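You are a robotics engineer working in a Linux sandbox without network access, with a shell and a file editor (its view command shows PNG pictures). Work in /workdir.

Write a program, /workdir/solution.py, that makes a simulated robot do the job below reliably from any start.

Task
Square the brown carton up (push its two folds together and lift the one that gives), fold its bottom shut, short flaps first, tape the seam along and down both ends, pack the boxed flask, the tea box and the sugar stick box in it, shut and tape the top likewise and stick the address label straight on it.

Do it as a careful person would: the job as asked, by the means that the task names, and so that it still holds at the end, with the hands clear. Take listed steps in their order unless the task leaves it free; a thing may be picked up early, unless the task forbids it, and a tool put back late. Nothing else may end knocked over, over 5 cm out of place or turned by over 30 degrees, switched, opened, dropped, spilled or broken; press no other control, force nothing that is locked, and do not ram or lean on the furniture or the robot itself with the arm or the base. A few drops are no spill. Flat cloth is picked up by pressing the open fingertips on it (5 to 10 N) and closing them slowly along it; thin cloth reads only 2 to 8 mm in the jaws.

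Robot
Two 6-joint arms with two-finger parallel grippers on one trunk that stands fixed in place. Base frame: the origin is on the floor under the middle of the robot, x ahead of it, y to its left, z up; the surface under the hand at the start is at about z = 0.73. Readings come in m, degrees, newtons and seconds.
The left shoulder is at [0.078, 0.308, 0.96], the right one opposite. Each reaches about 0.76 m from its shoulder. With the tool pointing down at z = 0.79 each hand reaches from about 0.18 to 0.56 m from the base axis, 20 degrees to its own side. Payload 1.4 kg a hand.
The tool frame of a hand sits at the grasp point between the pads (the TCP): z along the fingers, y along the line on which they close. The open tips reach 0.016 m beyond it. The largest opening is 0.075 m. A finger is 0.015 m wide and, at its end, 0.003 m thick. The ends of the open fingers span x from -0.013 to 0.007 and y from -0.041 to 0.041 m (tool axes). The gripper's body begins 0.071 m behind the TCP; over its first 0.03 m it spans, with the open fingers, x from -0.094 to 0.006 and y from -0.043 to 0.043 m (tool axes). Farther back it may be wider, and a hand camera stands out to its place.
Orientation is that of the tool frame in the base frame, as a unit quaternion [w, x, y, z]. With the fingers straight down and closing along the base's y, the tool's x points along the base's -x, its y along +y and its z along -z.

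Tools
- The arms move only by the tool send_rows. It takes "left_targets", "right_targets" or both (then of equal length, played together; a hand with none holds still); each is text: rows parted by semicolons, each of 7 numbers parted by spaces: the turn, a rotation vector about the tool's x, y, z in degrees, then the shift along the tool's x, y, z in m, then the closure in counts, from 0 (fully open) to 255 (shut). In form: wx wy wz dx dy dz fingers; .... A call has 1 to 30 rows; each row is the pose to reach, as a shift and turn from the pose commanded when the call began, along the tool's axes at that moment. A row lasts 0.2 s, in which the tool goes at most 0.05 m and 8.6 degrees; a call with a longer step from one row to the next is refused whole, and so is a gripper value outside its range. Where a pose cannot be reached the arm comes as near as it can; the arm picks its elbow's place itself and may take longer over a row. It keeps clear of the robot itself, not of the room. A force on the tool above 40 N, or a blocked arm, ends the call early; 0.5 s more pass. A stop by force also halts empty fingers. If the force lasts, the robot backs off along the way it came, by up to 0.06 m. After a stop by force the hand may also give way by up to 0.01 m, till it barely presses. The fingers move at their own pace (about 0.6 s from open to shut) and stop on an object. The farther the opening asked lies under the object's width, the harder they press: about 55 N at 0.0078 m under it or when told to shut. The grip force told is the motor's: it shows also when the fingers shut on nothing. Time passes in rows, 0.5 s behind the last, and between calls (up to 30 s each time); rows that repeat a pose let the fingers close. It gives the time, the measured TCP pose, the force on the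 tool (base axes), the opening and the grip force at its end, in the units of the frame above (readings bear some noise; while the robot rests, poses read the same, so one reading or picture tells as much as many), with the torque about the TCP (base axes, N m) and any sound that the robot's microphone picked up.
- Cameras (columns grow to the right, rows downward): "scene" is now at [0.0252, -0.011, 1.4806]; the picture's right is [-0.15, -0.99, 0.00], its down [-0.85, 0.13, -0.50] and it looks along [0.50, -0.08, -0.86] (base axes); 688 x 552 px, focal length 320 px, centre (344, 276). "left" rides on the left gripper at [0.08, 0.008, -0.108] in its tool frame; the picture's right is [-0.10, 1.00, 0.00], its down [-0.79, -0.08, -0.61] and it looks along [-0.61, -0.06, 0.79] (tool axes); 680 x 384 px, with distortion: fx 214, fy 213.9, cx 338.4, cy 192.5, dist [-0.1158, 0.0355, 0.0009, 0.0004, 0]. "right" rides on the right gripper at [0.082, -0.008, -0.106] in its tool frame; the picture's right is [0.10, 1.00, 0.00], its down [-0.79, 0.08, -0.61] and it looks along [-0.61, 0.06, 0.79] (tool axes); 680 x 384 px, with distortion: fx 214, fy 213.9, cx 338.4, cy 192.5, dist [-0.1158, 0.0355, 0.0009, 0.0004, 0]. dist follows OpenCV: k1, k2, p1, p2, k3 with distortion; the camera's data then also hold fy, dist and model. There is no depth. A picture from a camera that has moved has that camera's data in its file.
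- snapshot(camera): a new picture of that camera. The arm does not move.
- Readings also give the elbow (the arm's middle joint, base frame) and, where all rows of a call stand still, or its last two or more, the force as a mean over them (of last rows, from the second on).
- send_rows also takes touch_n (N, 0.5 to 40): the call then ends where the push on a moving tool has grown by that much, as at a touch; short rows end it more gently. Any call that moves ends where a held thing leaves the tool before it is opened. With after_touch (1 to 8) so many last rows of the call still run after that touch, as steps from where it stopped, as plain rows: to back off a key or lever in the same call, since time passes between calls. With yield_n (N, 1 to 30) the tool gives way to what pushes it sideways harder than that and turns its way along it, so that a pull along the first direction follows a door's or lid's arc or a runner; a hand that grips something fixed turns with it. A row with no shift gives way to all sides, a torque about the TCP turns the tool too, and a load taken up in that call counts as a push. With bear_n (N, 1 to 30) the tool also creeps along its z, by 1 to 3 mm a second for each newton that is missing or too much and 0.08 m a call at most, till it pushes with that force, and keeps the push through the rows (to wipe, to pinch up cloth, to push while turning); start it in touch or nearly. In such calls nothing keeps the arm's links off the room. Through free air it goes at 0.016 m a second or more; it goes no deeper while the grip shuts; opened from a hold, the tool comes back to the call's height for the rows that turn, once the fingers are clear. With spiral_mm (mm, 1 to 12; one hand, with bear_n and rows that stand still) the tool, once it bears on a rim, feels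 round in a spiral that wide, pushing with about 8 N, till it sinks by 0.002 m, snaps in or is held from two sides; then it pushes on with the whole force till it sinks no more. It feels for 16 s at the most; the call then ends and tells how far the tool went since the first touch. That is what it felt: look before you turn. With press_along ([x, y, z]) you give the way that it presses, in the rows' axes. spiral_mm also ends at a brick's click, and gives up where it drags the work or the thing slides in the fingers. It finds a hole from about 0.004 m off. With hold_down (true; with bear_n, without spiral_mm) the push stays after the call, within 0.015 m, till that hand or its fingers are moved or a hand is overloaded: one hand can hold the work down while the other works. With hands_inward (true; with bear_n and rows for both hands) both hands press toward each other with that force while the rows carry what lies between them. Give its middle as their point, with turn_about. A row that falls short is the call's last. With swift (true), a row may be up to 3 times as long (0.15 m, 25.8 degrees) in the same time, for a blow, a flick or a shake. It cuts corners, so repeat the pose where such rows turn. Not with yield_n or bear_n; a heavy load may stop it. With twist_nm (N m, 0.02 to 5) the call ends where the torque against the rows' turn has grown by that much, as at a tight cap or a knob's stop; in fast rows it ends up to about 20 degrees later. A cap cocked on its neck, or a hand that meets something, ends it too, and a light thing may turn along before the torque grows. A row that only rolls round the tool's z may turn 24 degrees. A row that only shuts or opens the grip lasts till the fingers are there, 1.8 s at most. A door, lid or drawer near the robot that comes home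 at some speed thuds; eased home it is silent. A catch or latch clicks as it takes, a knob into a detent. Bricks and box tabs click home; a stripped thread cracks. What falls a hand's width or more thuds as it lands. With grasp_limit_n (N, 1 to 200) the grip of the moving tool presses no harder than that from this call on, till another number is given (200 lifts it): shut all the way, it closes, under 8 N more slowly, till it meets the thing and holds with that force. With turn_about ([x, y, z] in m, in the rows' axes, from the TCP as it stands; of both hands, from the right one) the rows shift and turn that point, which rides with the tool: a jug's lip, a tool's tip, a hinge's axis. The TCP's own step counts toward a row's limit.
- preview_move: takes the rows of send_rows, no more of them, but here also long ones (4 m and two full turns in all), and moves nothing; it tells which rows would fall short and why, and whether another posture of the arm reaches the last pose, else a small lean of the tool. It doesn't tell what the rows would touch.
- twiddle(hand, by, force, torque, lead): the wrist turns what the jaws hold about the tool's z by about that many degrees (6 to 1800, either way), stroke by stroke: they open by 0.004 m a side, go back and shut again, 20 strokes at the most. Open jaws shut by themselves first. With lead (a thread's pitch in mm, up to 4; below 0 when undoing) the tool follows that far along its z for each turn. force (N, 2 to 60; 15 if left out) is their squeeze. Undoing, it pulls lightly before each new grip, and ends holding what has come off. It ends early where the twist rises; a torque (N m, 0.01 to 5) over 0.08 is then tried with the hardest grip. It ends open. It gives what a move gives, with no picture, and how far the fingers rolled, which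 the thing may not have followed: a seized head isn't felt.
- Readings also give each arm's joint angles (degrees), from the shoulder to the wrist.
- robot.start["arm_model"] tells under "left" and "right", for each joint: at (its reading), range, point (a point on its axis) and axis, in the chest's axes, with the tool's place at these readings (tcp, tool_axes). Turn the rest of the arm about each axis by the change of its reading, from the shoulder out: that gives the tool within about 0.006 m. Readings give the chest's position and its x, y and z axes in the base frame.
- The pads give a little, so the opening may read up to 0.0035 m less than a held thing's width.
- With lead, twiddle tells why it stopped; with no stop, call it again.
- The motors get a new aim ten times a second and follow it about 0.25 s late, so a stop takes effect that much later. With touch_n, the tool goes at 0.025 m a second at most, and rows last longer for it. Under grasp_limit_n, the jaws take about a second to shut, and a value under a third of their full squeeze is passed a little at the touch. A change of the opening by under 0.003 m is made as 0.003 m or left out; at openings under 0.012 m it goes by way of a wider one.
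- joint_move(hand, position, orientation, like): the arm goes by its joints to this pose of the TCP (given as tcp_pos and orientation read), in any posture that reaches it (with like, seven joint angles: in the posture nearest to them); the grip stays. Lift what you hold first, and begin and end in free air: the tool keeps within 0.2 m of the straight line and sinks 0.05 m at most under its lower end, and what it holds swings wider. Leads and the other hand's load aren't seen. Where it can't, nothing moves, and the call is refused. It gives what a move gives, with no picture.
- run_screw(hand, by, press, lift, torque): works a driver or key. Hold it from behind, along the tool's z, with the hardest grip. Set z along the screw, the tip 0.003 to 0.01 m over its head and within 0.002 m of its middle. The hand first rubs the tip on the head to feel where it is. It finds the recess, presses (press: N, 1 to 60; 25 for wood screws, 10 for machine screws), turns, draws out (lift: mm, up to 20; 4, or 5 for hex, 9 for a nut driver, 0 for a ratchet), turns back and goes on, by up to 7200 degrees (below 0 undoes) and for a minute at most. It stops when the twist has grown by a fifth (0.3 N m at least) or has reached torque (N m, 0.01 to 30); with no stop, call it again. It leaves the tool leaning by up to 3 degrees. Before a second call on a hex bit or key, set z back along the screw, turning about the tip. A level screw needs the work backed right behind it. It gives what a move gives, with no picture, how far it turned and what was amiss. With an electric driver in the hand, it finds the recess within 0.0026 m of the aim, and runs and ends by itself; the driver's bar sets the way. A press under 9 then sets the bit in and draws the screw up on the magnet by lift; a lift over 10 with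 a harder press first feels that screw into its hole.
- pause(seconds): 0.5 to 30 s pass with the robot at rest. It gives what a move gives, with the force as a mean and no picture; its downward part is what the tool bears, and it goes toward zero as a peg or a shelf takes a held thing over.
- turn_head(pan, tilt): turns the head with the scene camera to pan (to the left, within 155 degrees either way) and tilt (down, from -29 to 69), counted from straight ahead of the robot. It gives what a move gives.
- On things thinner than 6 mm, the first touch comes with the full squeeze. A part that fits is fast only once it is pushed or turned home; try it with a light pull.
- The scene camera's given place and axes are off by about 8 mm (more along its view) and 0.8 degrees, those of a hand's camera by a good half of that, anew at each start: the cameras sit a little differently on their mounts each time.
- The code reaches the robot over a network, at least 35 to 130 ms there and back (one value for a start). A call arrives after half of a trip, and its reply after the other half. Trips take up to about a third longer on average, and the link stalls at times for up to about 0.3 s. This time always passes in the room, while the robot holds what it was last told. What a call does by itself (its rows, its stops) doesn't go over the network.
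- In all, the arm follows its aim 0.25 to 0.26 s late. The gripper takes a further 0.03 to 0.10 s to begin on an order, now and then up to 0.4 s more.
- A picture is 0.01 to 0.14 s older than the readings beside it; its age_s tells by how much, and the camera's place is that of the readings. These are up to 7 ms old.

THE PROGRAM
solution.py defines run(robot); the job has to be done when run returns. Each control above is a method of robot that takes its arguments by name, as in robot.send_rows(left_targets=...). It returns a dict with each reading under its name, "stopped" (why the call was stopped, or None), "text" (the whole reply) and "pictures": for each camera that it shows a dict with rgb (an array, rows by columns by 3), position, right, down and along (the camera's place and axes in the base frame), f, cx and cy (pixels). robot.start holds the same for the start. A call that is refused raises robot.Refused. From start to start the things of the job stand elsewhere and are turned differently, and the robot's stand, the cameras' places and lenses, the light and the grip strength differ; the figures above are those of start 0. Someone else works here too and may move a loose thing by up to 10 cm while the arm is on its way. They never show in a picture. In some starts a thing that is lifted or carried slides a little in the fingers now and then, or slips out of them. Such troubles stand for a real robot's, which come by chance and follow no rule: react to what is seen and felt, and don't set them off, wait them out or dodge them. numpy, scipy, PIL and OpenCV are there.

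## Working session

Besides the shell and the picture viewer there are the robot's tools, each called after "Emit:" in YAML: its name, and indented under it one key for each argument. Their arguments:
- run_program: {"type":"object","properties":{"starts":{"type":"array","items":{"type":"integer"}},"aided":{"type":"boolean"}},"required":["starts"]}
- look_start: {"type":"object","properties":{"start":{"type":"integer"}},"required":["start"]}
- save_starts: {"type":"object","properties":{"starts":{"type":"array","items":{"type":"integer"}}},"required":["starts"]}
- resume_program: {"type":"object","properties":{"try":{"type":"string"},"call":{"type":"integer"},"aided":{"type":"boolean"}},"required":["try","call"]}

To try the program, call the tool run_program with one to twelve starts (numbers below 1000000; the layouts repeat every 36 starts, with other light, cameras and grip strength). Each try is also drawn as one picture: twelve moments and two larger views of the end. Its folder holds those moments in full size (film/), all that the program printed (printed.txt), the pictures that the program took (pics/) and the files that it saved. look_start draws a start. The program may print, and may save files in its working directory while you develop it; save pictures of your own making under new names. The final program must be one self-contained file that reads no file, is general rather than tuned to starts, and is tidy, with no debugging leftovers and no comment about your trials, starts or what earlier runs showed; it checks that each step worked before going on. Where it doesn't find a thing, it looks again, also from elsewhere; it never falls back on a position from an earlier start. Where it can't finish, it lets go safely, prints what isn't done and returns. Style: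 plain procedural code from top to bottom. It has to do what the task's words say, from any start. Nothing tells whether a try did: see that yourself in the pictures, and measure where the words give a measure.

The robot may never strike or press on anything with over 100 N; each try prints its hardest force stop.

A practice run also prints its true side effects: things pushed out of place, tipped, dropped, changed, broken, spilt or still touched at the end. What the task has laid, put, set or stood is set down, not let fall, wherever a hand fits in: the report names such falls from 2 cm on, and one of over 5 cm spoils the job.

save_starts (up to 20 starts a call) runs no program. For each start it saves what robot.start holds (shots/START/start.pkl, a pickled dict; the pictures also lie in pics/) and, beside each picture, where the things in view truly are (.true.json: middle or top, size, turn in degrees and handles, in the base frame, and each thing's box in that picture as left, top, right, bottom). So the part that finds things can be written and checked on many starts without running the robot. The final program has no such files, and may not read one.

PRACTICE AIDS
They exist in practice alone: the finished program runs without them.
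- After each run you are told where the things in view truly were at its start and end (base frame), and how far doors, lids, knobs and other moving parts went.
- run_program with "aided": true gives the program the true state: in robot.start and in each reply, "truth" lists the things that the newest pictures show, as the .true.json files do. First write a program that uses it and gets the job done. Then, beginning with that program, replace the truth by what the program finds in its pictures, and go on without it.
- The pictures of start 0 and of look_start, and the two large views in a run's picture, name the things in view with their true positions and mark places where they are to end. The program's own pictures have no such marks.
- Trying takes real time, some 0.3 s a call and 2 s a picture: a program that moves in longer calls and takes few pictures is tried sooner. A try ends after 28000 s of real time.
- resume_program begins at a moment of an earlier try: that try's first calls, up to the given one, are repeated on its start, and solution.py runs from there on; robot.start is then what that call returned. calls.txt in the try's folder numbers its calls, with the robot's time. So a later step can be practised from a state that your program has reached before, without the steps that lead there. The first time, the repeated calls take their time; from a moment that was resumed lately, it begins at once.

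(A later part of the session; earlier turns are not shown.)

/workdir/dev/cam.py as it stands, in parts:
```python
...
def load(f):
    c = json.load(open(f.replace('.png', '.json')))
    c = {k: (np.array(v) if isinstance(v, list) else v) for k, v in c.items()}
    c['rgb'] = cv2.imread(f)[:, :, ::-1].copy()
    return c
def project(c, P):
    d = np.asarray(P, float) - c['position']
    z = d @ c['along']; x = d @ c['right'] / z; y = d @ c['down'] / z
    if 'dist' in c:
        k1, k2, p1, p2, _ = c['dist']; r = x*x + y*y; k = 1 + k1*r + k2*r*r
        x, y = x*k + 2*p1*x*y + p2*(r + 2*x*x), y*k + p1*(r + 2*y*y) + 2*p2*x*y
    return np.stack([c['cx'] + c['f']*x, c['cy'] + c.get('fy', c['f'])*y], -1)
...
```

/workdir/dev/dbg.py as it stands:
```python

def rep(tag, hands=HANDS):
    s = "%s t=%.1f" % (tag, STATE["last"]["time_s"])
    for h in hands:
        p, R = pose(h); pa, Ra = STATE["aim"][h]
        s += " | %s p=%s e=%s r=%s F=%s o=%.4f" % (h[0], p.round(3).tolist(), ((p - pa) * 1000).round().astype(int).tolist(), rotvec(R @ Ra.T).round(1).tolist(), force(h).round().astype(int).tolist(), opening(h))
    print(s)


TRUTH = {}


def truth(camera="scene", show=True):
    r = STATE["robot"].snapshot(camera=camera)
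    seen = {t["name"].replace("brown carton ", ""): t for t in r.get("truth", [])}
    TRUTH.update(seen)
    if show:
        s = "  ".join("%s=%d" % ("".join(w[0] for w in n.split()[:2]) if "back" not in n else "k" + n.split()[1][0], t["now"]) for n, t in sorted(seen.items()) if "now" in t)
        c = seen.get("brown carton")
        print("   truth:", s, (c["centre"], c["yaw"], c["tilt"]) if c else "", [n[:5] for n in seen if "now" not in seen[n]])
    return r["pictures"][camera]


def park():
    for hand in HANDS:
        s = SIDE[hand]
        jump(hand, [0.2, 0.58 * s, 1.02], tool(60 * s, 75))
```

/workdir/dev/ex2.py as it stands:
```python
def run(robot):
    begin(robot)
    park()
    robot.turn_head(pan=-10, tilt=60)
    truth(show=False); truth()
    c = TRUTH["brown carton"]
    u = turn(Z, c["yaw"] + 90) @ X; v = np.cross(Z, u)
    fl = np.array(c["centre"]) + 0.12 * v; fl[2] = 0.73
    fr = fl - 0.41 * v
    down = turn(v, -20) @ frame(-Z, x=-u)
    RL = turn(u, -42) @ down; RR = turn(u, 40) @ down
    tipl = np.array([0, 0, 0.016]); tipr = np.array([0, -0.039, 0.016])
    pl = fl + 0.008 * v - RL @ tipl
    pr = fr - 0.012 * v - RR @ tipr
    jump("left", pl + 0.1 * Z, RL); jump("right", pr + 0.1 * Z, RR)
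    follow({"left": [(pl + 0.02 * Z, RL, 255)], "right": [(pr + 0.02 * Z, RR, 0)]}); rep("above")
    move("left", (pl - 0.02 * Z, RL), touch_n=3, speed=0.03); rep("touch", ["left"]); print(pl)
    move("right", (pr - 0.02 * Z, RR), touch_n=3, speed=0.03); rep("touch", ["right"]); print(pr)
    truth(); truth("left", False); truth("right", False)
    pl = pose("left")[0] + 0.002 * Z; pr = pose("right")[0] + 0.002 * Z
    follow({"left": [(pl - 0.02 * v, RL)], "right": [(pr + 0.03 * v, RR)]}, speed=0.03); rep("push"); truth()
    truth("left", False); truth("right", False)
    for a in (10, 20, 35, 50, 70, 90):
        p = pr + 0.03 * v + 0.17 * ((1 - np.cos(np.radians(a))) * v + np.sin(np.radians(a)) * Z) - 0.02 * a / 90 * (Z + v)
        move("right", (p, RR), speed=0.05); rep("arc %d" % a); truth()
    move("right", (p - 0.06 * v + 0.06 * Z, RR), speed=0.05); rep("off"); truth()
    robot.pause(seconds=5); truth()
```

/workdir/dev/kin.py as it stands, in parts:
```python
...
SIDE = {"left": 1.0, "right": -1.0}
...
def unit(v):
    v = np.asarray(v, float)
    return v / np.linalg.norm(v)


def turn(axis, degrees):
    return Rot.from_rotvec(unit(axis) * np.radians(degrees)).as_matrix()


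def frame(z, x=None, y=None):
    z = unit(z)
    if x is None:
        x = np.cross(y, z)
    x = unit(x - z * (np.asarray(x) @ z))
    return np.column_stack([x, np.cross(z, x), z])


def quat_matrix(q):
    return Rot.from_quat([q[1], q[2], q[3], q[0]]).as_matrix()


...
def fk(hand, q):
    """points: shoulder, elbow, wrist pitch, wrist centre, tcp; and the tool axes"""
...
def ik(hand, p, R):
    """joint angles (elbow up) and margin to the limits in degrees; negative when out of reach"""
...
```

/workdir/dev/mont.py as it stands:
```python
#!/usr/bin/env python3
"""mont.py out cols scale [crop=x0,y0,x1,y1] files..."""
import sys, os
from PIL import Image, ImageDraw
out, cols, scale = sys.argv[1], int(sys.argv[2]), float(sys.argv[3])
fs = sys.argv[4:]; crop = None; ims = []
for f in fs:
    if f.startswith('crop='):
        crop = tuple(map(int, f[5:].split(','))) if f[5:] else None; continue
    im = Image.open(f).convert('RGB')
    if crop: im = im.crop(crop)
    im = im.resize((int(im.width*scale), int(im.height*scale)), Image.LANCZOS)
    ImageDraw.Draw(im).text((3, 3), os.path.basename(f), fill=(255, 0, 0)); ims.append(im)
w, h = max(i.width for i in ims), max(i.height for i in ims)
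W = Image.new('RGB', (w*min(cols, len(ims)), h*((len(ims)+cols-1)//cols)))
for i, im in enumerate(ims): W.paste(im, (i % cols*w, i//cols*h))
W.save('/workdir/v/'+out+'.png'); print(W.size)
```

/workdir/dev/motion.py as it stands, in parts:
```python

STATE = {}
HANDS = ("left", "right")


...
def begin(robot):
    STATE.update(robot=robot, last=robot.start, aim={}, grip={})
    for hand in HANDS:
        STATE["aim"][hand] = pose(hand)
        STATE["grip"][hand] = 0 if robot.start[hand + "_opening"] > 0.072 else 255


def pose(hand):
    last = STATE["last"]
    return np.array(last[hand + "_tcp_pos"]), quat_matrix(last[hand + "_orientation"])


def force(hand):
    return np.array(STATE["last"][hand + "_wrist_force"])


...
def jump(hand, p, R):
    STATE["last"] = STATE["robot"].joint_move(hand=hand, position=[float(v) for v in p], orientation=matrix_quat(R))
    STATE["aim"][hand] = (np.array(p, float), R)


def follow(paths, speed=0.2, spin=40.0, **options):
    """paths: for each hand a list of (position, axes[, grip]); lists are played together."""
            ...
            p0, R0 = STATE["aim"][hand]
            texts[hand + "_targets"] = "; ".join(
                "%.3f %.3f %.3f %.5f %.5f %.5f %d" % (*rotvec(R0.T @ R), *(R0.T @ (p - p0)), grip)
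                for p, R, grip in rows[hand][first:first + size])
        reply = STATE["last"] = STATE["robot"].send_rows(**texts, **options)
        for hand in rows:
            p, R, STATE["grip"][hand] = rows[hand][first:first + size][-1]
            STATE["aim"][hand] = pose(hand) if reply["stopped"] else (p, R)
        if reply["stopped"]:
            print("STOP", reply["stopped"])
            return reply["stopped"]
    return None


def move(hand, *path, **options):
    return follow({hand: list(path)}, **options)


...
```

View /workdir/v/a.png

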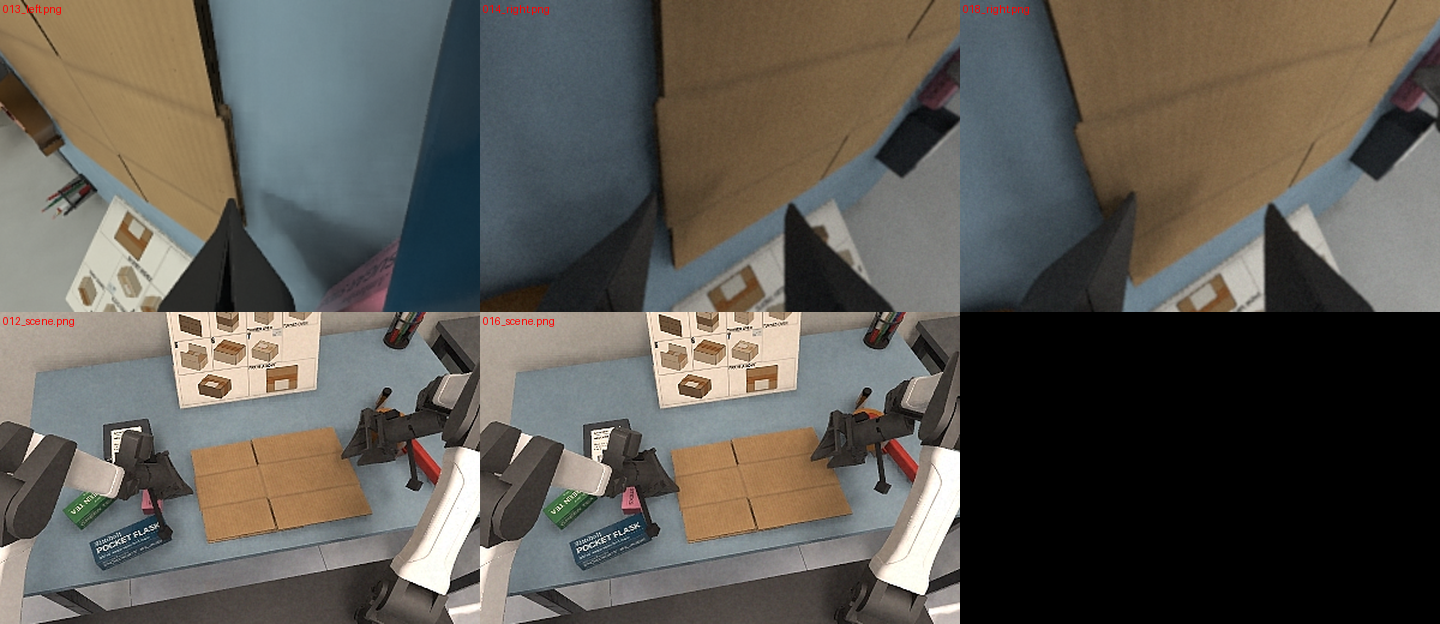

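```bash
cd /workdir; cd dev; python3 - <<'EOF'
s=open('ex2.py').read()
s=s.replace('''    move("left", (pl - 0.02 * Z, RL), touch_n=3, speed=0.03); rep("touch", ["left"]); print(pl)
    move("right", (pr - 0.02 * Z, RR), touch_n=3, speed=0.03); rep("touch", ["right"]); print(pr)
''','''    for d in (0.0, 0.006, 0.012):
        follow({"left": [(pl - d * Z, RL)], "right": [(pr - d * Z, RR)]}, speed=0.03); rep("touch")
    print(pl, pr)
''')
s=s.replace('pl = pose("left")[0] + 0.002 * Z; pr = pose("right")[0] + 0.002 * Z','pl[2] = pose("left")[0][2] - 0.002; pr[2] = pose("right")[0][2] - 0.000')
open('ex2.py','w').write(s)
s=open('dbg.py').read()
s=s.replace(''', [n[:5] for n in seen if "now" not in seen[n]])''',')')
s=s.replace('''    print(s)


TRUTH''','''    print(s.replace(", ", ","))


TRUTH''')
open('dbg.py','w').write(s)
EOF
cat kin.py motion.py dbg.py ex2.py > ../solution.py
```

```text
(no output)
```

Emit:
run_program:
  starts: [29]
  aided: true

```text
start 29: the program ran to its end; ended at 30 s after 34 calls; force stops 0; side effects: wp carton right is still touched; wp carton left is still touched; picture: runs/009_start29/film.png
truly, at the start (base frame, m): brown carton middle [0.438, -0.165, 0.732], turned -90.0 degrees; boxed flask middle [0.328, 0.122, 0.757], turned -75.0 degrees; brown carton inside top [0.393, -0.165, 0.818], turned -90.0 degrees; tea box middle [0.445, 0.217, 0.751], turned 129.0 degrees; sugar stick box middle [0.455, 0.063, 0.747], turned 171.0 degrees; address label middle [0.563, 0.11, 0.805], turned -90.0 degrees; brown carton front bottom flap middle [0.344, -0.165, 0.732], turned to 0.0 degrees (shut 90.0, open 0.0); brown carton left bottom flap middle [0.348, -0.13, 0.739], turned to 0.0 degrees (shut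 90.0, open 0.0); brown carton back bottom flap middle [0.344, -0.335, 0.742], turned to 0.0 degrees (shut 90.0, open 0.0); brown carton left wall middle [0.438, -0.13, 0.739], turned to 2.0 degrees (shut 90.0, open 0.0); brown carton back wall middle [0.438, -0.335, 0.742], turned to 178.0 degrees (shut 90.0, open 0.0); brown carton front top flap middle [0.532, -0.165, 0.732], turned to 0.0 degrees (shut 90.0, open 0.0); brown carton left top flap middle [0.528, -0.13, 0.739], turned to 0.0 degrees (shut 90.0, open 0.0); brown carton back top flap middle [0.532, -0.335, 0.742], turned to 0.0 degrees (shut 90.0, open 0.0)
truly, at the end (base frame, m): brown carton middle [0.446, -0.155, 0.788], turned -91.0 degrees; boxed flask middle [0.328, 0.122, 0.757], turned -75.0 degrees; brown carton inside top [0.402, -0.113, 0.864], turned -91.0 degrees; tea box middle [0.445, 0.217, 0.751], turned 129.0 degrees; sugar stick box middle [0.458, 0.059, 0.747], turned 171.0 degrees; address label middle [0.563, 0.11, 0.805], turned -90.0 degrees; brown carton right wall middle [0.443, -0.316, 0.909], turned to 21.8 degrees (shut 90.0, open 0.0); brown carton back wall middle [0.444, -0.263, 0.921], turned to 158.2 degrees (shut 90.0, open 0.0); brown carton left wall middle [0.447, -0.101, 0.799], turned to 21.8 degrees (shut 90.0, open 0.0); brown carton right bottom flap middle [0.353, -0.314, 0.909], turned to -0.0 degrees (shut 90.0, open 0.0); brown carton left bottom flap middle [0.357, -0.099, 0.799], turned to 0.0 degrees (shut 90.0, open 0.0); brown carton back bottom flap middle [0.35, -0.261, 0.921], turned to 0.0 degrees (shut 90.0, open 0.0); brown carton right top flap middle [0.532, -0.318, 0.909], turned to -0.0 degrees (shut 90.0, open 0.0); brown carton left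 top flap middle [0.537, -0.103, 0.799], turned to 0.0 degrees (shut 90.0, open 0.0); brown carton back top flap middle [0.537, -0.265, 0.921], turned to 0.0 degrees (shut 90.0, open 0.0); brown carton front bottom flap middle [0.352, -0.153, 0.788], turned to 0.6 degrees (shut 90.0, open 0.0)
truly, parts that move: brown carton front bottom flap turns from 90 (shut) to 0 (open) degrees: 0 at the start, 0 to 0.6 on the way, 0.6 at the end; brown carton left bottom flap turns from 90 (shut) to 0 (open) degrees: 0 at the start, 0 to 0 on the way, 0 at the end; brown carton back bottom flap turns from 90 (shut) to 0 (open) degrees: 0 at the start, 0 to 0 on the way, 0 at the end; brown carton left wall turns from 90 (shut) to 0 (open) degrees: 2 at the start, 2 to 43.6 on the way, 21.8 at the end; brown carton back wall turns from 90 (shut) to 0 (open) degrees: 178 at the start, 136.4 to 178 on the way, 158.2 at the end; brown carton front top flap turns from 90 (shut) to 0 (open) degrees: 0 at the start, 0 to 0 on the way, 0 at the end; brown carton left top flap turns from 90 (shut) to 0 (open) degrees: 0 at the start, 0 to 0 on the way, 0 at the end; brown carton back top flap turns from 90 (shut) to 0 (open) degrees: 0 at the start, 0 to 0 on the way, 0 at the end
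0.0000 | r p=[0.434,-0.447,0.77] e=[2,-1,15] r=[0.3,-0.3,-0.1] F=[-3,1,6] o=0.0747
[ 0.4325 -0.0269  0.7412] [ 0.4325 -0.4468  0.7666]
   truth: kb=0  kt=0  kw=178  fb=0  ft=0  lb=0  lt=0  lw=2 ([0.438, -0.165, 0.732], -90.0, 0)
push t=13.2 | l p=[0.435,-0.042,0.746] e=[3,5,2] r=[0.3,-0.1,0.4] F=[-2,4,2] o=0.0000 | r p=[0.436,-0.432,0.77] e=[3,-15,0] r=[-1.9,-1.5,-0.6] F=[1,-4,2] o=0.0750
   truth: kb=0  kt=0  kw=178  fb=0  lb=0  lt=0  lw=2  rb=0  rt=0  rw=2 ([0.438, -0.167, 0.732], -90.0, 0)
arc 10 t=14.6 | l p=[0.435,-0.042,0.746] e=[3,5,2] r=[0.3,-0.1,0.4] F=[-2,3,2] o=0.0000 | r p=[0.437,-0.431,0.791] e=[4,-14,-6] r=[-2.5,-1.7,-0.3] F=[-1,-2,-2] o=0.0750
   truth: kb=0  kt=0  kw=178  fb=0  ft=0  lb=0  lt=0  lw=2  rb=0  rw=2 ([0.438, -0.167, 0.738], -90.0, 3)
arc 20 t=15.8 | l p=[0.435,-0.042,0.746] e=[3,5,2] r=[0.3,-0.1,0.4] F=[-2,4,2] o=0.0000 | r p=[0.437,-0.427,0.818] e=[5,-16,-6] r=[-2.8,-2.0,-0.2] F=[0,-3,-2] o=0.0750
   truth: kb=0  kt=0  kw=178  fb=0  ft=0  lb=0  lt=0  lw=2  rb=0  rw=2 ([0.439, -0.166, 0.746], -90.0, 7)
arc 35 t=17.2 | l p=[0.436,-0.041,0.746] e=[3,6,2] r=[0.4,-0.0,0.4] F=[0,2,2] o=0.0000 | r p=[0.439,-0.41,0.855] e=[6,-17,-4] r=[-3.3,-1.9,-0.3] F=[2,-4,0] o=0.0750
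   truth: kb=0  kt=0  kw=178  fb=0  ft=0  lb=0  lt=0  lw=2  rb=0  rw=2 ([0.44, -0.164, 0.76], -89.0, 14)
arc 50 t=18.6 | l p=[0.436,-0.041,0.745] e=[3,6,1] r=[0.5,-0.1,0.5] F=[-1,4,2] o=0.0000 | r p=[0.443,-0.394,0.887] e=[10,-26,-2] r=[-5.1,-3.3,-0.9] F=[1,-6,1] o=0.0750
   truth: kb=0  kt=0  kw=178  fb=0  ft=0  lb=0  lt=0  lw=2  rb=0  rw=2 ([0.441, -0.16, 0.771], -88.0, 19)
arc 70 t=20.4 | l p=[0.436,-0.039,0.744] e=[3,8,0] r=[0.9,0.0,0.9] F=[-2,4,4] o=0.0000 | r p=[0.462,-0.37,0.918] e=[29,-50,5] r=[-10.6,-8.3,-2.5] F=[2,-11,4] o=0.0750
   truth: kb=0  kt=0  kw=178  fb=0  ft=0  lb=0  lt=0  lw=2  rb=0  rw=2 ([0.447, -0.153, 0.782], -85.0, 25)
arc 90 t=22.2 | l p=[0.436,-0.038,0.744] e=[4,9,0] r=[0.8,0.2,0.9] F=[-3,5,3] o=0.0000 | r p=[0.452,-0.3,0.923] e=[20,-33,4] r=[-8.3,-5.7,-2.0] F=[0,-5,2] o=0.0750
   truth: kb=0  kt=0  kw=136  fb=0  lb=0  lt=0  lw=43  rb=0  rw=43 ([0.456, -0.159, 0.767], -87.0, 17)
off t=24.6 | l p=[0.434,-0.041,0.744] e=[1,6,0] r=[0.9,0.3,0.5] F=[-4,5,4] o=0.0000 | r p=[0.431,-0.328,0.977] e=[-2,-1,-2] r=[-0.6,0.5,0.0] F=[-2,1,-2] o=0.0750
   truth: kb=0  kt=0  kw=158  fb=0  lb=0  lt=0  lw=21  rb=0  rw=21 ([0.446, -0.154, 0.787], -91.0, 28)
   truth: kb=0  kt=0  kw=158  fb=0  lb=0  lt=0  lw=21  rb=0  rw=21 ([0.446, -0.155, 0.788], -91.0, 28)
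```

```bash
cd /workdir/dev; cat >> kin.py <<'EOF'


STIFFNESS = np.array([80.0, 80, 80, 10, 10, 10])


def jacobian(hand, q):
    (p1, p2, p3, p4, tcp), R = fk(hand, q)
    s = -SIDE[hand]
    across = turn(Z, s * q[0]) @ Y
    ahead = turn(Z, s * q[0]) @ turn(Y, q[1] + q[2] + q[3] - 180) @ X
    joints = [(np.array([0.06, 0.3 * SIDE[hand], 0.96]), s * Z), (p1, across), (p2, across), (p3, across),
              (p4, -s * ahead), (p4, s * R[:, 2])]
    return np.array([np.r_[np.cross(a, tcp - p), a] for p, a in joints]).T


def leaning(hand, p, R, push, at=None):
    """The pose to command so that the soft arm stands at (p, R) while it exerts `push` at the point `at`."""
    q = ik(hand, p, R)[0]
    moment = np.cross(at - p, push) if at is not None else np.zeros(3)
    points, axes = fk(hand, q + np.degrees(jacobian(hand, q).T @ np.r_[push, moment] / STIFFNESS))
    return points[-1], axes
EOF
python3 - <<'EOF'
s=open('motion.py').read()
s=s.replace('''        if reply["stopped"]:
            print("STOP"''','''        LOG.append(({k: v for k, v in reply.items() if k not in ("pictures", "truth", "text")}, dict(STATE["aim"])))
        if reply["stopped"]:
            print("STOP"''').replace('STATE = {}\n','STATE = {}\nLOG = []\n')
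open('motion.py','w').write(s)
EOF
cat >> dbg.py <<'EOF'

def dump():
    import pickle
    pickle.dump(LOG, open("log.pkl", "wb"))


def offset(hand):
    """joint lag: commanded minus measured"""
    return ik(hand, *STATE["aim"][hand])[0] - ik(hand, *pose(hand))[0]


def with_lag(hand, p, R, lag):
    points, axes = fk(hand, ik(hand, p, R)[0] + lag)
    return points[-1], axes

EOF
cat > ex2.py <<'EOF'

def run(robot):
    begin(robot)
    park()
    robot.turn_head(pan=-10, tilt=60)
    truth(show=False); truth()
    c = TRUTH["brown carton"]
    u = turn(Z, c["yaw"] + 90) @ X; v = np.cross(Z, u)
    fl = np.array(c["centre"]) + 0.12 * v; fl[2] = 0.73
    fr = fl - 0.41 * v
    down = turn(v, -20) @ frame(-Z, x=-u)
    RL = turn(u, -50) @ down; RR = turn(u, 45) @ down
    tipl = np.array([0, 0, 0.016]); tipr = np.array([0, -0.039, 0.016])
    pl = fl + 0.008 * v - RL @ tipl
    pr = fr - 0.012 * v - RR @ tipr
    jump("left", pl + 0.1 * Z, RL); jump("right", pr + 0.1 * Z, RR)
    follow({"left": [(pl + 0.02 * Z, RL, 255)], "right": [(pr + 0.02 * Z, RR, 0)]})
    follow({"left": [(pl - 0.008 * Z, RL)], "right": [(pr - 0.008 * Z, RR)]}, speed=0.03); rep("touch")
    pl[2] = pose("left")[0][2]; pr[2] = pose("right")[0][2]
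    follow({"left": [leaning("left", pl - 0.008 * v, RL, -4 * v - 1.5 * Z)], "right": [leaning("right", pr + 0.015 * v, RR, 4 * v)]}, speed=0.04); rep("push"); truth()
    pl = pose("left")[0]; pr = pose("right")[0]
    def fold(a):
        return 0.17 * ((1 - np.cos(np.radians(a))) * v + np.sin(np.radians(a)) * Z)
    lift = 0.41 * ((1 - np.cos(np.radians(15))) * v + np.sin(np.radians(15)) * Z)
    d = unit(0.41 * v - lift)
    for f in (4, 7, 10, 13):
        follow({"left": [leaning("left", pl, RL, -f * v - 2 * Z)], "right": [leaning("right", pr + lift, RR, f * d + 0.7 * Z)]}, speed=0.06); rep("f %d" % f); truth()
    for a in (55, 75, 90, 105, 118):
        d = unit(0.41 * v - fold(a))
        follow({"left": [leaning("left", pl, RL, -3 * v - 2 * Z)], "right": [leaning("right", pr + fold(a), RR, 3.5 * d)]}, speed=0.06); rep("arc %d" % a); truth()
    p = pose("right")[0]
    move("right", (p - 0.06 * v + 0.01 * Z, RR), (p - 0.16 * v + 0.06 * Z, RR), speed=0.06); rep("off"); truth()
    move("left", (pl + 0.04 * v + 0.02 * Z, RL), (pl + 0.1 * v + 0.12 * Z, RL)); truth()
    robot.pause(seconds=10); truth()
    dump()
EOF
cat kin.py motion.py dbg.py ex2.py > ../solution.py
```

```text
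(no output)
```

Emit:
run_program:
  starts: [29]
  aided: true

```text
start 29: the program ran to its end; ended at 42 s after 35 calls; force stops 0; side effects: none; picture: runs/010_start29/film.png
truly, at the start (base frame, m): brown carton middle [0.438, -0.165, 0.732], turned -90.0 degrees; boxed flask middle [0.328, 0.122, 0.757], turned -75.0 degrees; brown carton inside top [0.393, -0.165, 0.818], turned -90.0 degrees; tea box middle [0.445, 0.217, 0.751], turned 129.0 degrees; sugar stick box middle [0.455, 0.063, 0.747], turned 171.0 degrees; address label middle [0.563, 0.11, 0.805], turned -90.0 degrees; brown carton front bottom flap middle [0.344, -0.165, 0.732], turned to 0.0 degrees (shut 90.0, open 0.0); brown carton left bottom flap middle [0.348, -0.13, 0.739], turned to 0.0 degrees (shut 90.0, open 0.0); brown carton back bottom flap middle [0.344, -0.335, 0.742], turned to 0.0 degrees (shut 90.0, open 0.0); brown carton left wall middle [0.438, -0.13, 0.739], turned to 2.0 degrees (shut 90.0, open 0.0); brown carton back wall middle [0.438, -0.335, 0.742], turned to 178.0 degrees (shut 90.0, open 0.0); brown carton front top flap middle [0.532, -0.165, 0.732], turned to 0.0 degrees (shut 90.0, open 0.0); brown carton left top flap middle [0.528, -0.13, 0.739], turned to 0.0 degrees (shut 90.0, open 0.0); brown carton back top flap middle [0.532, -0.335, 0.742], turned to 0.0 degrees (shut 90.0, open 0.0)
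truly, at the end (base frame, m): brown carton middle [0.471, -0.093, 0.732], turned -83.0 degrees; boxed flask middle [0.329, 0.121, 0.757], turned -74.0 degrees; brown carton inside top [0.427, -0.099, 0.819], turned -83.0 degrees; tea box middle [0.445, 0.217, 0.751], turned 129.0 degrees; sugar stick box middle [0.462, 0.062, 0.747], turned 179.0 degrees; address label middle [0.563, 0.11, 0.805], turned -90.0 degrees; brown carton left wall middle [0.467, -0.058, 0.739], turned to 2.0 degrees (shut 90.0, open 0.0); brown carton left bottom flap middle [0.378, -0.07, 0.738], turned to 0.4 degrees (shut 90.0, open 0.0); label feeder middle [0.589, 0.11, 0.767], turned -90.0 degrees; brown carton left top flap middle [0.556, -0.047, 0.738], turned to 0.4 degrees (shut 90.0, open 0.0); brown carton front bottom flap middle [0.378, -0.105, 0.732], turned to -0.1 degrees (shut 90.0, open 0.0); brown carton front top flap middle [0.564, -0.081, 0.732], turned to -0.1 degrees (shut 90.0, open 0.0); brown carton right wall middle [0.498, -0.297, 0.735], turned to 2.0 degrees (shut 90.0, open 0.0); brown carton right bottom flap middle [0.409, -0.308, 0.735], turned to -0.1 degrees (shut 90.0, open 0.0); brown carton back wall middle [0.493, -0.262, 0.742], turned to 178.0 degrees (shut 90.0, open 0.0); brown carton back bottom flap middle [0.4, -0.274, 0.741], turned to 0.5 degrees (shut 90.0, open 0.0)
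truly, parts that move: brown carton front bottom flap turns from 90 (shut) to 0 (open) degrees: 0 at the start, -0.1 to 0 on the way, -0.1 at the end; brown carton left bottom flap turns from 90 (shut) to 0 (open) degrees: 0 at the start, 0 to 0.4 on the way, 0.4 at the end; brown carton back bottom flap turns from 90 (shut) to 0 (open) degrees: 0 at the start, 0 to 0.5 on the way, 0.5 at the end; brown carton left wall turns from 90 (shut) to 0 (open) degrees: 2 at the start, 2 to 2 on the way, 2 at the end; brown carton back wall turns from 90 (shut) to 0 (open) degrees: 178 at the start, 178 to 178 on the way, 178 at the end; brown carton front top flap turns from 90 (shut) to 0 (open) degrees: 0 at the start, -0.1 to 0 on the way, -0.1 at the end; brown carton left top flap turns from 90 (shut) to 0 (open) degrees: 0 at the start, 0 to 0.4 on the way, 0.4 at the end; brown carton back top flap turns from 90 (shut) to 0 (open) degrees: 0 at the start, 0 to 0.5 on the way, 0.5 at the end
 lb=0  lt=0  lw=2 ([0.437, -0.132, 0.764], -90.0, 16)
f 10 t=16.2 | l p=[0.415,-0.071,0.773] e=[0,2,-4] r=[0.6,0.4,0.2] F=[0,2,-2] o=0.0000 | r p=[0.419,-0.378,0.885] e=[1,-6,-3] r=[-1.7,-0.8,0.1] F=[0,0,0] o=0.0750
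   truth: kb=0  kt=0  kw=178  fb=0  ft=0  lb=0  lt=0  lw=2 ([0.436, -0.124, 0.766], -91.0, 16)
f 13 t=17.2 | l p=[0.411,-0.079,0.78] e=[-1,4,-6] r=[0.8,0.7,0.5] F=[0,1,0] o=0.0000 | r p=[0.416,-0.366,0.888] e=[1,-4,-2] r=[-1.4,-0.7,0.4] F=[0,-1,0] o=0.0750
   truth: kb=0  kt=0  kw=178  fb=0  ft=0  lb=0  lt=0  lw=2 ([0.436, -0.112, 0.766], -92.0, 17)
arc 55 t=18.6 | l p=[0.42,-0.07,0.783] e=[0,-21,27] r=[-5.8,-2.6,-3.3] F=[-2,-1,2] o=0.0000 | r p=[0.428,-0.348,0.903] e=[4,-9,-10] r=[-2.0,-0.7,0.2] F=[1,-2,-2] o=0.0750
   truth: kb=0  kt=0  kw=178  fb=0  ft=0  lb=0  lt=0  lw=2 ([0.443, -0.103, 0.772], -90.0, 20)
arc 75 t=20.2 | l p=[0.424,-0.065,0.789] e=[4,-17,33] r=[-6.8,-2.2,-3.5] F=[-2,3,8] o=0.0000 | r p=[0.44,-0.321,0.925] e=[17,-33,-11] r=[-7.1,-4.3,-1.9] F=[3,-8,0] o=0.0750
   truth: kb=0  kt=0  kw=178  fb=0  ft=0  lb=0  lt=0  lw=2 ([0.449, -0.097, 0.781], -88.0, 25)
arc 90 t=21.6 | l p=[0.429,-0.059,0.794] e=[9,-11,38] r=[-7.3,-2.2,-3.1] F=[-3,8,10] o=0.0000 | r p=[0.448,-0.286,0.927] e=[25,-40,-13] r=[-10.3,-6.2,-2.8] F=[4,-9,0] o=0.0750
   truth: kb=0  kt=0  kw=178  fb=0  ft=0  lb=0  lt=0  lw=2 ([0.456, -0.088, 0.789], -85.0, 29)
arc 105 t=23.1 | l p=[0.434,-0.055,0.798] e=[13,-7,43] r=[-7.5,-2.4,-2.5] F=[-2,10,12] o=0.0000 | r p=[0.454,-0.261,0.933] e=[32,-59,0] r=[-10.6,-7.8,-5.6] F=[2,-19,7] o=0.0750
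   truth: kb=0  kt=0  kw=178  fb=0  ft=0  lb=0  lt=0  lw=2 ([0.461, -0.083, 0.795], -84.0, 32)
arc 118 t=24.7 | l p=[0.442,-0.047,0.798] e=[22,2,42] r=[-7.0,-2.6,-0.8] F=[-3,16,14] o=0.0000 | r p=[0.481,-0.255,0.927] e=[59,-87,10] r=[-15.3,-14.9,-8.8] F=[2,-28,10] o=0.0752
   truth: kb=0  kt=0  kw=178  fb=0  ft=0  lb=0  lt=0  lw=2 ([0.472, -0.073, 0.794], -81.0, 31)
REACH right (np.float64(-5.712518789775444), 23) 24 [ 0.4812 -0.4154  0.9873] [-30.246   52.4516  37.2155  93.7125  41.73   -23.406 ]
off t=30.1 | l p=[0.431,-0.052,0.773] e=[11,-4,17] r=[-2.3,-1.5,0.5] F=[0,0,2] o=0.0000 | r p=[0.481,-0.405,0.981] e=[0,10,-6] r=[-0.5,0.1,0.0] F=[-4,3,-1] o=0.0750
   truth: kb=0  kt=0  kw=178  fb=0  ft=0  lb=0  lt=0  lw=2 ([0.471, -0.093, 0.732], -83.0, 0)
   truth: kb=0  kt=0  kw=178  fb=0  ft=0  lb=0  lt=0  lw=2 ([0.471, -0.093, 0.732], -83.0, 0)
   truth: kb=0  kt=0  kw=178  fb=0  ft=0  lb=0  lt=0  lw=2 ([0.471, -0.093, 0.732], -83.0, 0)
```

```bash
cd /workdir; cut -c1-200 runs/010_start29/printed.txt | head -9; P=runs/010_start29/pics; S=($(ls $P/*_scene.png)); dev/mont.py a 3 1.2 crop=170,130,570,390 ${S[3]} ${S[5]} ${S[11]}; cd dev; cat > t.py <<'EOF'
from kin import *
import pickle,sys
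L=pickle.load(open(sys.argv[1],'rb'))
for r,aim in L:
  for h in ['left','right']:
    q=ik(h,np.array(r[h+'_tcp_pos']),quat_matrix(r[h+'_orientation']))[0]; qa=ik(h,*aim[h])[0]
    tau=jacobian(h,q).T@np.r_[r[h+'_wrist_force'],r[h+'_moment']]
    if np.abs(q-qa).max()>2.5: print(h[0],(q-qa).round(1),tau.round(2),(tau/np.radians(q-qa)).round())
EOF
python3 t.py ../runs/010_start29/log.pkl
```

```text
   truth: kb=0  kw=178 ([0.438, -0.165, 0.732], -90.0, 0)
touch t=10.0 | l p=[0.441,-0.035,0.758] e=[8,-10,26] r=[-2.9,-2.2,-0.8] F=[-3,3,9] o=0.0000 | r p=[0.434,-0.45,0.773] e=[2,0,13] r=[-0.2,-0.4,-0.0] F=[-3,2,4] o=0.0747
push t=11.6 | l p=[0.428,-0.044,0.759] e=[2,-1,-2] r=[-0.1,-0.2,-0.0] F=[1,-1,-2] o=0.0000 | r p=[0.429,-0.422,0.774] e=[1,-5,-4] r=[-1.2,-0.6,-0.0] F=[0,1,0] o=0.0750
   truth: kb=0  kt=0  kw=178  fb=0  ft=0  lb=0  lt=0  lw=2 ([0.437, -0.151, 0.732], -91.0, 0)
f 4 t=14.2 | l p=[0.422,-0.05,0.76] e=[3,2,1] r=[-0.5,-0.0,0.2] F=[0,1,1] o=0.0000 | r p=[0.424,-0.398,0.876] e=[0,-5,-8] r=[-0.8,0.2,0.0] F=[3,-4,-3] o=0.0750
   truth: kb=0  kt=0  kw=178  fb=0  ft=0  lb=0  lt=0  lw=2 ([0.438, -0.137, 0.762], -90.0, 14)
f 7 t=15.2 | l p=[0.42,-0.058,0.765] e=[2,4,-3] r=[0.5,0.2,0.7] F=[0,1,1] o=0.0000 | r p=[0.422,-0.388,0.881] e=[1,-6,-5] r=[-1.4,-0.6,-0.1] F=[-3,3,0] o=0.0750
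   truth: kb=0  kt=0  kw=178  fb=0  ft=0  lb=0  lt=0  lw=2 ([0.437, -0.132, 0.764], -90.0, 16)
f 10 t=16.2 | l p=[0.415,-0.071,0.773] e=[0,2,-4] r=[0.6,0.4,0.2] F=[0,2,-2] o=0.0000 | r p=[0.419,-0.378,0.885] e=[1,-6,-3] r=[-1.7,-0.8,0.1] F=[0,0,0] o=0.0750
(1440, 312)
l [ 0.1 -2.5 -0.3 -0.8 -1.5  0.7] [-0.15 -3.11 -0.6  -0.25 -0.48  0.25] [-96.  71. 107.  17.  18.  20.]
l [ 0.9 -0.9 -0.7 -4.3 -4.1  1.4] [ 1.09 -0.74 -0.26 -0.19 -0.52  0.07] [72. 47. 20.  3.  7.  3.]
l [-0.1 -1.4 -0.8 -3.9 -5.7  1.4] [-0.43 -3.24 -1.17 -0.72 -0.67  0.21] [252. 132.  82.  11.   7.   9.]
r [-2.3  0.4 -0.9 -4.6  5.2 -1.9] [-3.14 -0.24 -1.73 -1.3   1.07 -0.33] [ 80. -32. 116.  16.  12.  10.]
l [-1.2 -2.1 -0.8 -3.5 -6.5  1.4] [-2.04 -3.82 -0.64 -0.55 -0.76  0.17] [ 95. 104.  48.   9.   7.   7.]
r [-2.3  0.3 -0.8 -5.6  8.4 -3. ] [-3.25 -0.2  -1.75 -1.32  1.12 -0.55] [ 81. -45. 120.  14.   8.  10.]
l [-1.9 -2.7 -0.6 -3.3 -6.6  1.4] [-2.83 -4.56 -0.98 -0.7  -0.82  0.22] [86. 97. 91. 12.  7.  9.]
r [-5.1 -1.1 -1.9 -3.1  9.  -4.6] [-6.87 -2.22 -3.04 -1.02  1.71 -0.74] [ 78. 120.  90.  19.  11.   9.]
l [-3.  -2.8 -0.6 -3.1 -6.   1.4] [-4.95 -4.94 -0.55 -0.56 -0.56  0.17] [ 93. 102.  48.  10.   5.   7.]
r [-7.4 -2.  -2.5 -6.5 13.3 -7.9] [-10.83  -3.61  -4.2   -1.44   2.72  -1.49] [ 83. 105.  96.  13.  12.  11.]
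r [ 1.2 -3.9  8.2 -5.8  0.4  1.8] [0.98 0.14 0.85 0.9  0.   0.11] [48. -2.  6. -9.  0.  3.]
r [ 1.2 -3.8  8.1 -5.8  0.4  1.8] [ 0.26 -0.    0.1   0.13 -0.05  0.03] [13.  0.  1. -1. -8.  1.]
```

View /workdir/v/a.png

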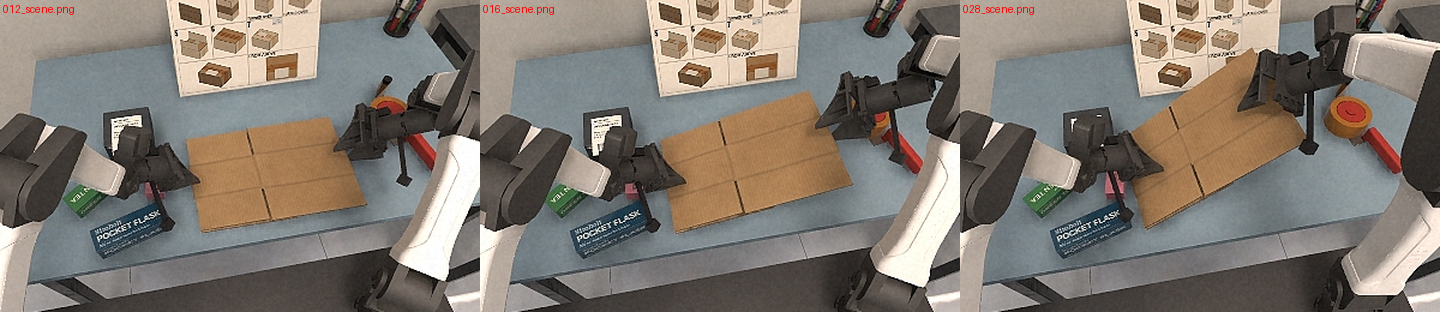

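```bash
cd /workdir
cd dev; sed -i 's/RL = turn(u, -50) @ down/RL = turn(u, -47) @ down/' ex2.py; python3 - <<'EOF'
s=open('dbg.py').read()
s=s.replace('''        print("   truth:", s, (c["centre"], c["yaw"], c["tilt"]) if c else "")''','''        s = " ".join(w for w in s.split() if not w.endswith("=0") and w[:2] not in ("kw", "rw")) if "lw" in s else s
        print("   T:", s, (c["centre"], c["yaw"], c["tilt"]) if c else "")''')
open('dbg.py','w').write(s)
EOF
cat kin.py motion.py dbg.py ex2.py > ../solution.py
```

```text
(no output)
```

Emit:
run_program:
  starts: [22]
  aided: true

```text
start 22: the program ran to its end; ended at 43 s after 35 calls; force stops 0; side effects: none; picture: runs/011_start22/film.png
truly, at the start (base frame, m): brown carton middle [0.445, -0.163, 0.732], turned -85.0 degrees; boxed flask middle [0.38, 0.192, 0.757], turned -95.0 degrees; brown carton inside top [0.401, -0.167, 0.818], turned -85.0 degrees; tea box middle [0.498, 0.166, 0.751], turned -114.0 degrees; sugar stick box middle [0.627, 0.003, 0.747], turned 144.0 degrees; address label middle [0.614, 0.207, 0.805], turned -104.0 degrees; brown carton left bottom flap middle [0.353, -0.136, 0.739], turned to 0.0 degrees (shut 90.0, open 0.0); brown carton front bottom flap middle [0.352, -0.171, 0.732], turned to 0.0 degrees (shut 90.0, open 0.0); brown carton left wall middle [0.442, -0.128, 0.739], turned to 2.0 degrees (shut 90.0, open 0.0); brown carton back bottom flap middle [0.366, -0.34, 0.742], turned to 0.0 degrees (shut 90.0, open 0.0); brown carton left top flap middle [0.532, -0.12, 0.739], turned to 0.0 degrees (shut 90.0, open 0.0); brown carton back wall middle [0.459, -0.332, 0.742], turned to 178.0 degrees (shut 90.0, open 0.0); brown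 carton front top flap middle [0.539, -0.155, 0.732], turned to 0.0 degrees (shut 90.0, open 0.0); brown carton back top flap middle [0.553, -0.324, 0.742], turned to 0.0 degrees (shut 90.0, open 0.0)
truly, at the end (base frame, m): brown carton middle [0.444, -0.185, 0.732], turned -83.0 degrees; boxed flask middle [0.38, 0.192, 0.757], turned -95.0 degrees; brown carton inside top [0.4, -0.19, 0.819], turned -83.0 degrees; tea box middle [0.498, 0.166, 0.751], turned -114.0 degrees; sugar stick box middle [0.627, 0.003, 0.747], turned 144.0 degrees; address label middle [0.614, 0.207, 0.805], turned -104.0 degrees; brown carton left wall middle [0.44, -0.15, 0.739], turned to 2.0 degrees (shut 90.0, open 0.0); brown carton back wall middle [0.464, -0.354, 0.742], turned to 178.0 degrees (shut 90.0, open 0.0); brown carton left top flap middle [0.529, -0.139, 0.739], turned to 0.0 degrees (shut 90.0, open 0.0); brown carton left bottom flap middle [0.35, -0.161, 0.739], turned to 0.0 degrees (shut 90.0, open 0.0); brown carton back bottom flap middle [0.371, -0.365, 0.742], turned to 0.0 degrees (shut 90.0, open 0.0); brown carton back top flap middle [0.557, -0.342, 0.742], turned to 0.0 degrees (shut 90.0, open 0.0); label feeder middle [0.639, 0.201, 0.767], turned -104.0 degrees; brown carton front top flap middle [0.537, -0.174, 0.732], turned to -0.0 degrees (shut 90.0, open 0.0); brown carton front bottom flap middle [0.351, -0.196, 0.732], turned to -0.0 degrees (shut 90.0, open 0.0); red tape gun middle [0.532, -0.548, 0.759], turned 13.0 degrees
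truly, parts that move: brown carton left bottom flap turns from 90 (shut) to 0 (open) degrees: 0 at the start, 0 to 0 on the way, 0 at the end; brown carton front bottom flap turns from 90 (shut) to 0 (open) degrees: 0 at the start, 0 to 0 on the way, -0 at the end; brown carton left wall turns from 90 (shut) to 0 (open) degrees: 2 at the start, 2 to 2 on the way, 2 at the end; brown carton back bottom flap turns from 90 (shut) to 0 (open) degrees: 0 at the start, 0 to 0 on the way, 0 at the end; brown carton left top flap turns from 90 (shut) to 0 (open) degrees: 0 at the start, 0 to 0 on the way, 0 at the end; brown carton back wall turns from 90 (shut) to 0 (open) degrees: 178 at the start, 178 to 178 on the way, 178 at the end; brown carton front top flap turns from 90 (shut) to 0 (open) degrees: 0 at the start, 0 to 0 on the way, -0 at the end; brown carton back top flap turns from 90 (shut) to 0 (open) degrees: 0 at the start, 0 to 0 on the way, 0 at the end
9,-0.8] F=[0,2,4] o=0.0000 | r p=[0.467,-0.448,0.786] e=[3,-1,26] r=[0.2,-0.8,-0.1] F=[-2,0,8] o=0.0745
push t=12.6 | l p=[0.425,-0.038,0.748] e=[1,6,-3] r=[0.6,-0.1,0.7] F=[0,2,-1] o=0.0000 | r p=[0.458,-0.415,0.788] e=[-1,-1,-3] r=[0.2,-0.0,0.0] F=[2,-3,0] o=0.0750
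   T: lw=2 ([0.445, -0.17, 0.732], -85.0, 0)
f 4 t=15.3 | l p=[0.421,-0.044,0.748] e=[2,3,-2] r=[0.4,-0.2,0.2] F=[0,0,0] o=0.0000 | r p=[0.45,-0.384,0.893] e=[-2,1,-5] r=[0.2,0.5,0.0] F=[1,-1,-1] o=0.0750
   T: lw=2 ([0.445, -0.176, 0.732], -84.0, 0)
f 7 t=16.5 | l p=[0.418,-0.053,0.754] e=[-2,6,-7] r=[1.0,0.7,0.4] F=[0,0,-1] o=0.0000 | r p=[0.449,-0.376,0.898] e=[0,-2,-2] r=[-0.3,-0.3,-0.3] F=[4,-3,0] o=0.0750
   T: lw=2 ([0.444, -0.185, 0.732], -83.0, 0)
f 10 t=17.6 | l p=[0.418,-0.067,0.766] e=[0,3,-6] r=[0.4,0.2,0.4] F=[0,0,1] o=0.0000 | r p=[0.446,-0.366,0.902] e=[1,-2,1] r=[-0.5,-0.3,-0.0] F=[0,-2,1] o=0.0750
   T: lw=2 ([0.444, -0.185, 0.732], -83.0, 0)
f 13 t=18.8 | l p=[0.418,-0.078,0.777] e=[0,4,-6] r=[0.6,0.5,0.5] F=[-2,3,0] o=0.0000 | r p=[0.442,-0.356,0.905] e=[0,-2,1] r=[-0.5,-0.0,0.2] F=[5,-3,0] o=0.0750
   T: lw=2 ([0.444, -0.185, 0.732], -83.0, 0)
arc 55 t=20.5 | l p=[0.419,-0.047,0.75] e=[0,-4,4] r=[-0.4,-0.5,-0.2] F=[1,-2,0] o=0.0000 | r p=[0.447,-0.333,0.924] e=[1,-1,-2] r=[0.2,0.1,0.1] F=[6,-4,0] o=0.0750
   T: lw=2 ([0.444, -0.185, 0.732], -83.0, 0)
arc 75 t=22.2 | l p=[0.419,-0.047,0.75] e=[0,-4,4] r=[-0.3,-0.4,-0.2] F=[0,0,-1] o=0.0000 | r p=[0.442,-0.281,0.949] e=[0,0,-1] r=[0.4,0.1,-0.0] F=[6,-4,0] o=0.0750
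   T: lw=2 ([0.444, -0.185, 0.732], -83.0, 0)
arc 90 t=23.7 | l p=[0.419,-0.047,0.75] e=[0,-4,4] r=[-0.3,-0.4,-0.2] F=[1,-1,0] o=0.0000 | r p=[0.438,-0.24,0.954] e=[1,-2,1] r=[0.2,0.2,0.0] F=[2,-1,0] o=0.0750
   T: lw=2 ([0.444, -0.185, 0.732], -83.0, 0)
arc 105 t=25.2 | l p=[0.419,-0.047,0.75] e=[0,-4,4] r=[-0.3,-0.4,-0.2] F=[0,0,0] o=0.0000 | r p=[0.433,-0.196,0.948] e=[1,0,1] r=[0.3,-0.1,0.0] F=[-2,-1,0] o=0.0750
   T: lw=2 ([0.444, -0.185, 0.732], -83.0, 0)
arc 118 t=26.8 | l p=[0.419,-0.047,0.75] e=[0,-3,4] r=[-0.3,-0.4,-0.2] F=[0,-1,1] o=0.0000 | r p=[0.431,-0.163,0.932] e=[2,-1,0] r=[0.3,0.3,0.1] F=[2,-2,1] o=0.0750
   T: lw=2 ([0.444, -0.185, 0.732], -83.0, 0)
off t=30.7 | l p=[0.419,-0.047,0.75] e=[0,-4,3] r=[-0.3,-0.4,-0.2] F=[-1,0,0] o=0.0000 | r p=[0.444,-0.323,0.989] e=[0,-1,-3] r=[-0.4,-0.0,0.3] F=[-4,4,0] o=0.0750
   T: lw=2 ([0.444, -0.185, 0.732], -83.0, 0)
   T: lw=2 ([0.444, -0.185, 0.732], -83.0, 0)
   T: lw=2 ([0.444, -0.185, 0.732], -83.0, 0)
```

```bash
cd /workdir; P=runs/011_start22/pics; S=($(ls $P/*_scene.png)); head -3 runs/011_start22/printed.txt | cut -c1-200; cd dev; cat > t.py <<'EOF'
from kin import *
from cam import *
import pickle,sys,glob
run=sys.argv[1]
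L=pickle.load(open(run+'/log.pkl','rb'))
calls=[l.split() for l in open(run+'/calls.txt')]
ims=[]
for f in [sorted(glob.glob(run+'/pics/*_scene.png'))[i] for i in map(int,sys.argv[2:])]:
    n=int(f.split('/')[-1][:3]); 
    c=load(f); t=[float(k[1]) for k in calls if int(k[0])<=n][-1]
    r=[r for r,a in L if r['time_s']<=t+.06][-1]
    im=cv2.resize(c['rgb'],None,fx=3,fy=3,interpolation=cv2.INTER_CUBIC)
    im=np.clip(im*1.3,0,255).astype(np.uint8)
    for h in ['left','right']:
        p=np.array(r[h+'_tcp_pos']);R=quat_matrix(r[h+'_orientation']);o=r[h+'_opening']/2
        for pt in ([0,o,.016],[0,-o,.016],[.082,.008*SIDE[h],-.107]):
            uv=(project(c,p+R@pt)+.5)*3; cv2.circle(im,tuple(map(int,uv)),4,(255,255,0),1)
    ims.append(im[480:1080,600:1560])
cv2.imwrite('../v/a.png',np.hstack(ims)[:,:,::-1])
EOF
python3 t.py ../runs/011_start22 3 6
```

```text
   T: kb=0  kw=178 ([0.445, -0.163, 0.732], -85.0, 0)
touch t=10.8 | l p=[0.43,-0.026,0.746] e=[3,-1,14] r=[-1.7,-0.9,-0.8] F=[0,2,4] o=0.0000 | r p=[0.467,-0.448,0.786] e=[3,-1,26] r=[0.2,-0.8,-0.1] F=[-2,0,8] o=0.0745
push t=12.6 | l p=[0.425,-0.038,0.748] e=[1,6,-3] r=[0.6,-0.1,0.7] F=[0,2,-1] o=0.0000 | r p=[0.458,-0.415,0.788] e=[-1,-1,-3] r=[0.2,-0.0,0.0] F=[2,-3,0] o=0.0750
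```

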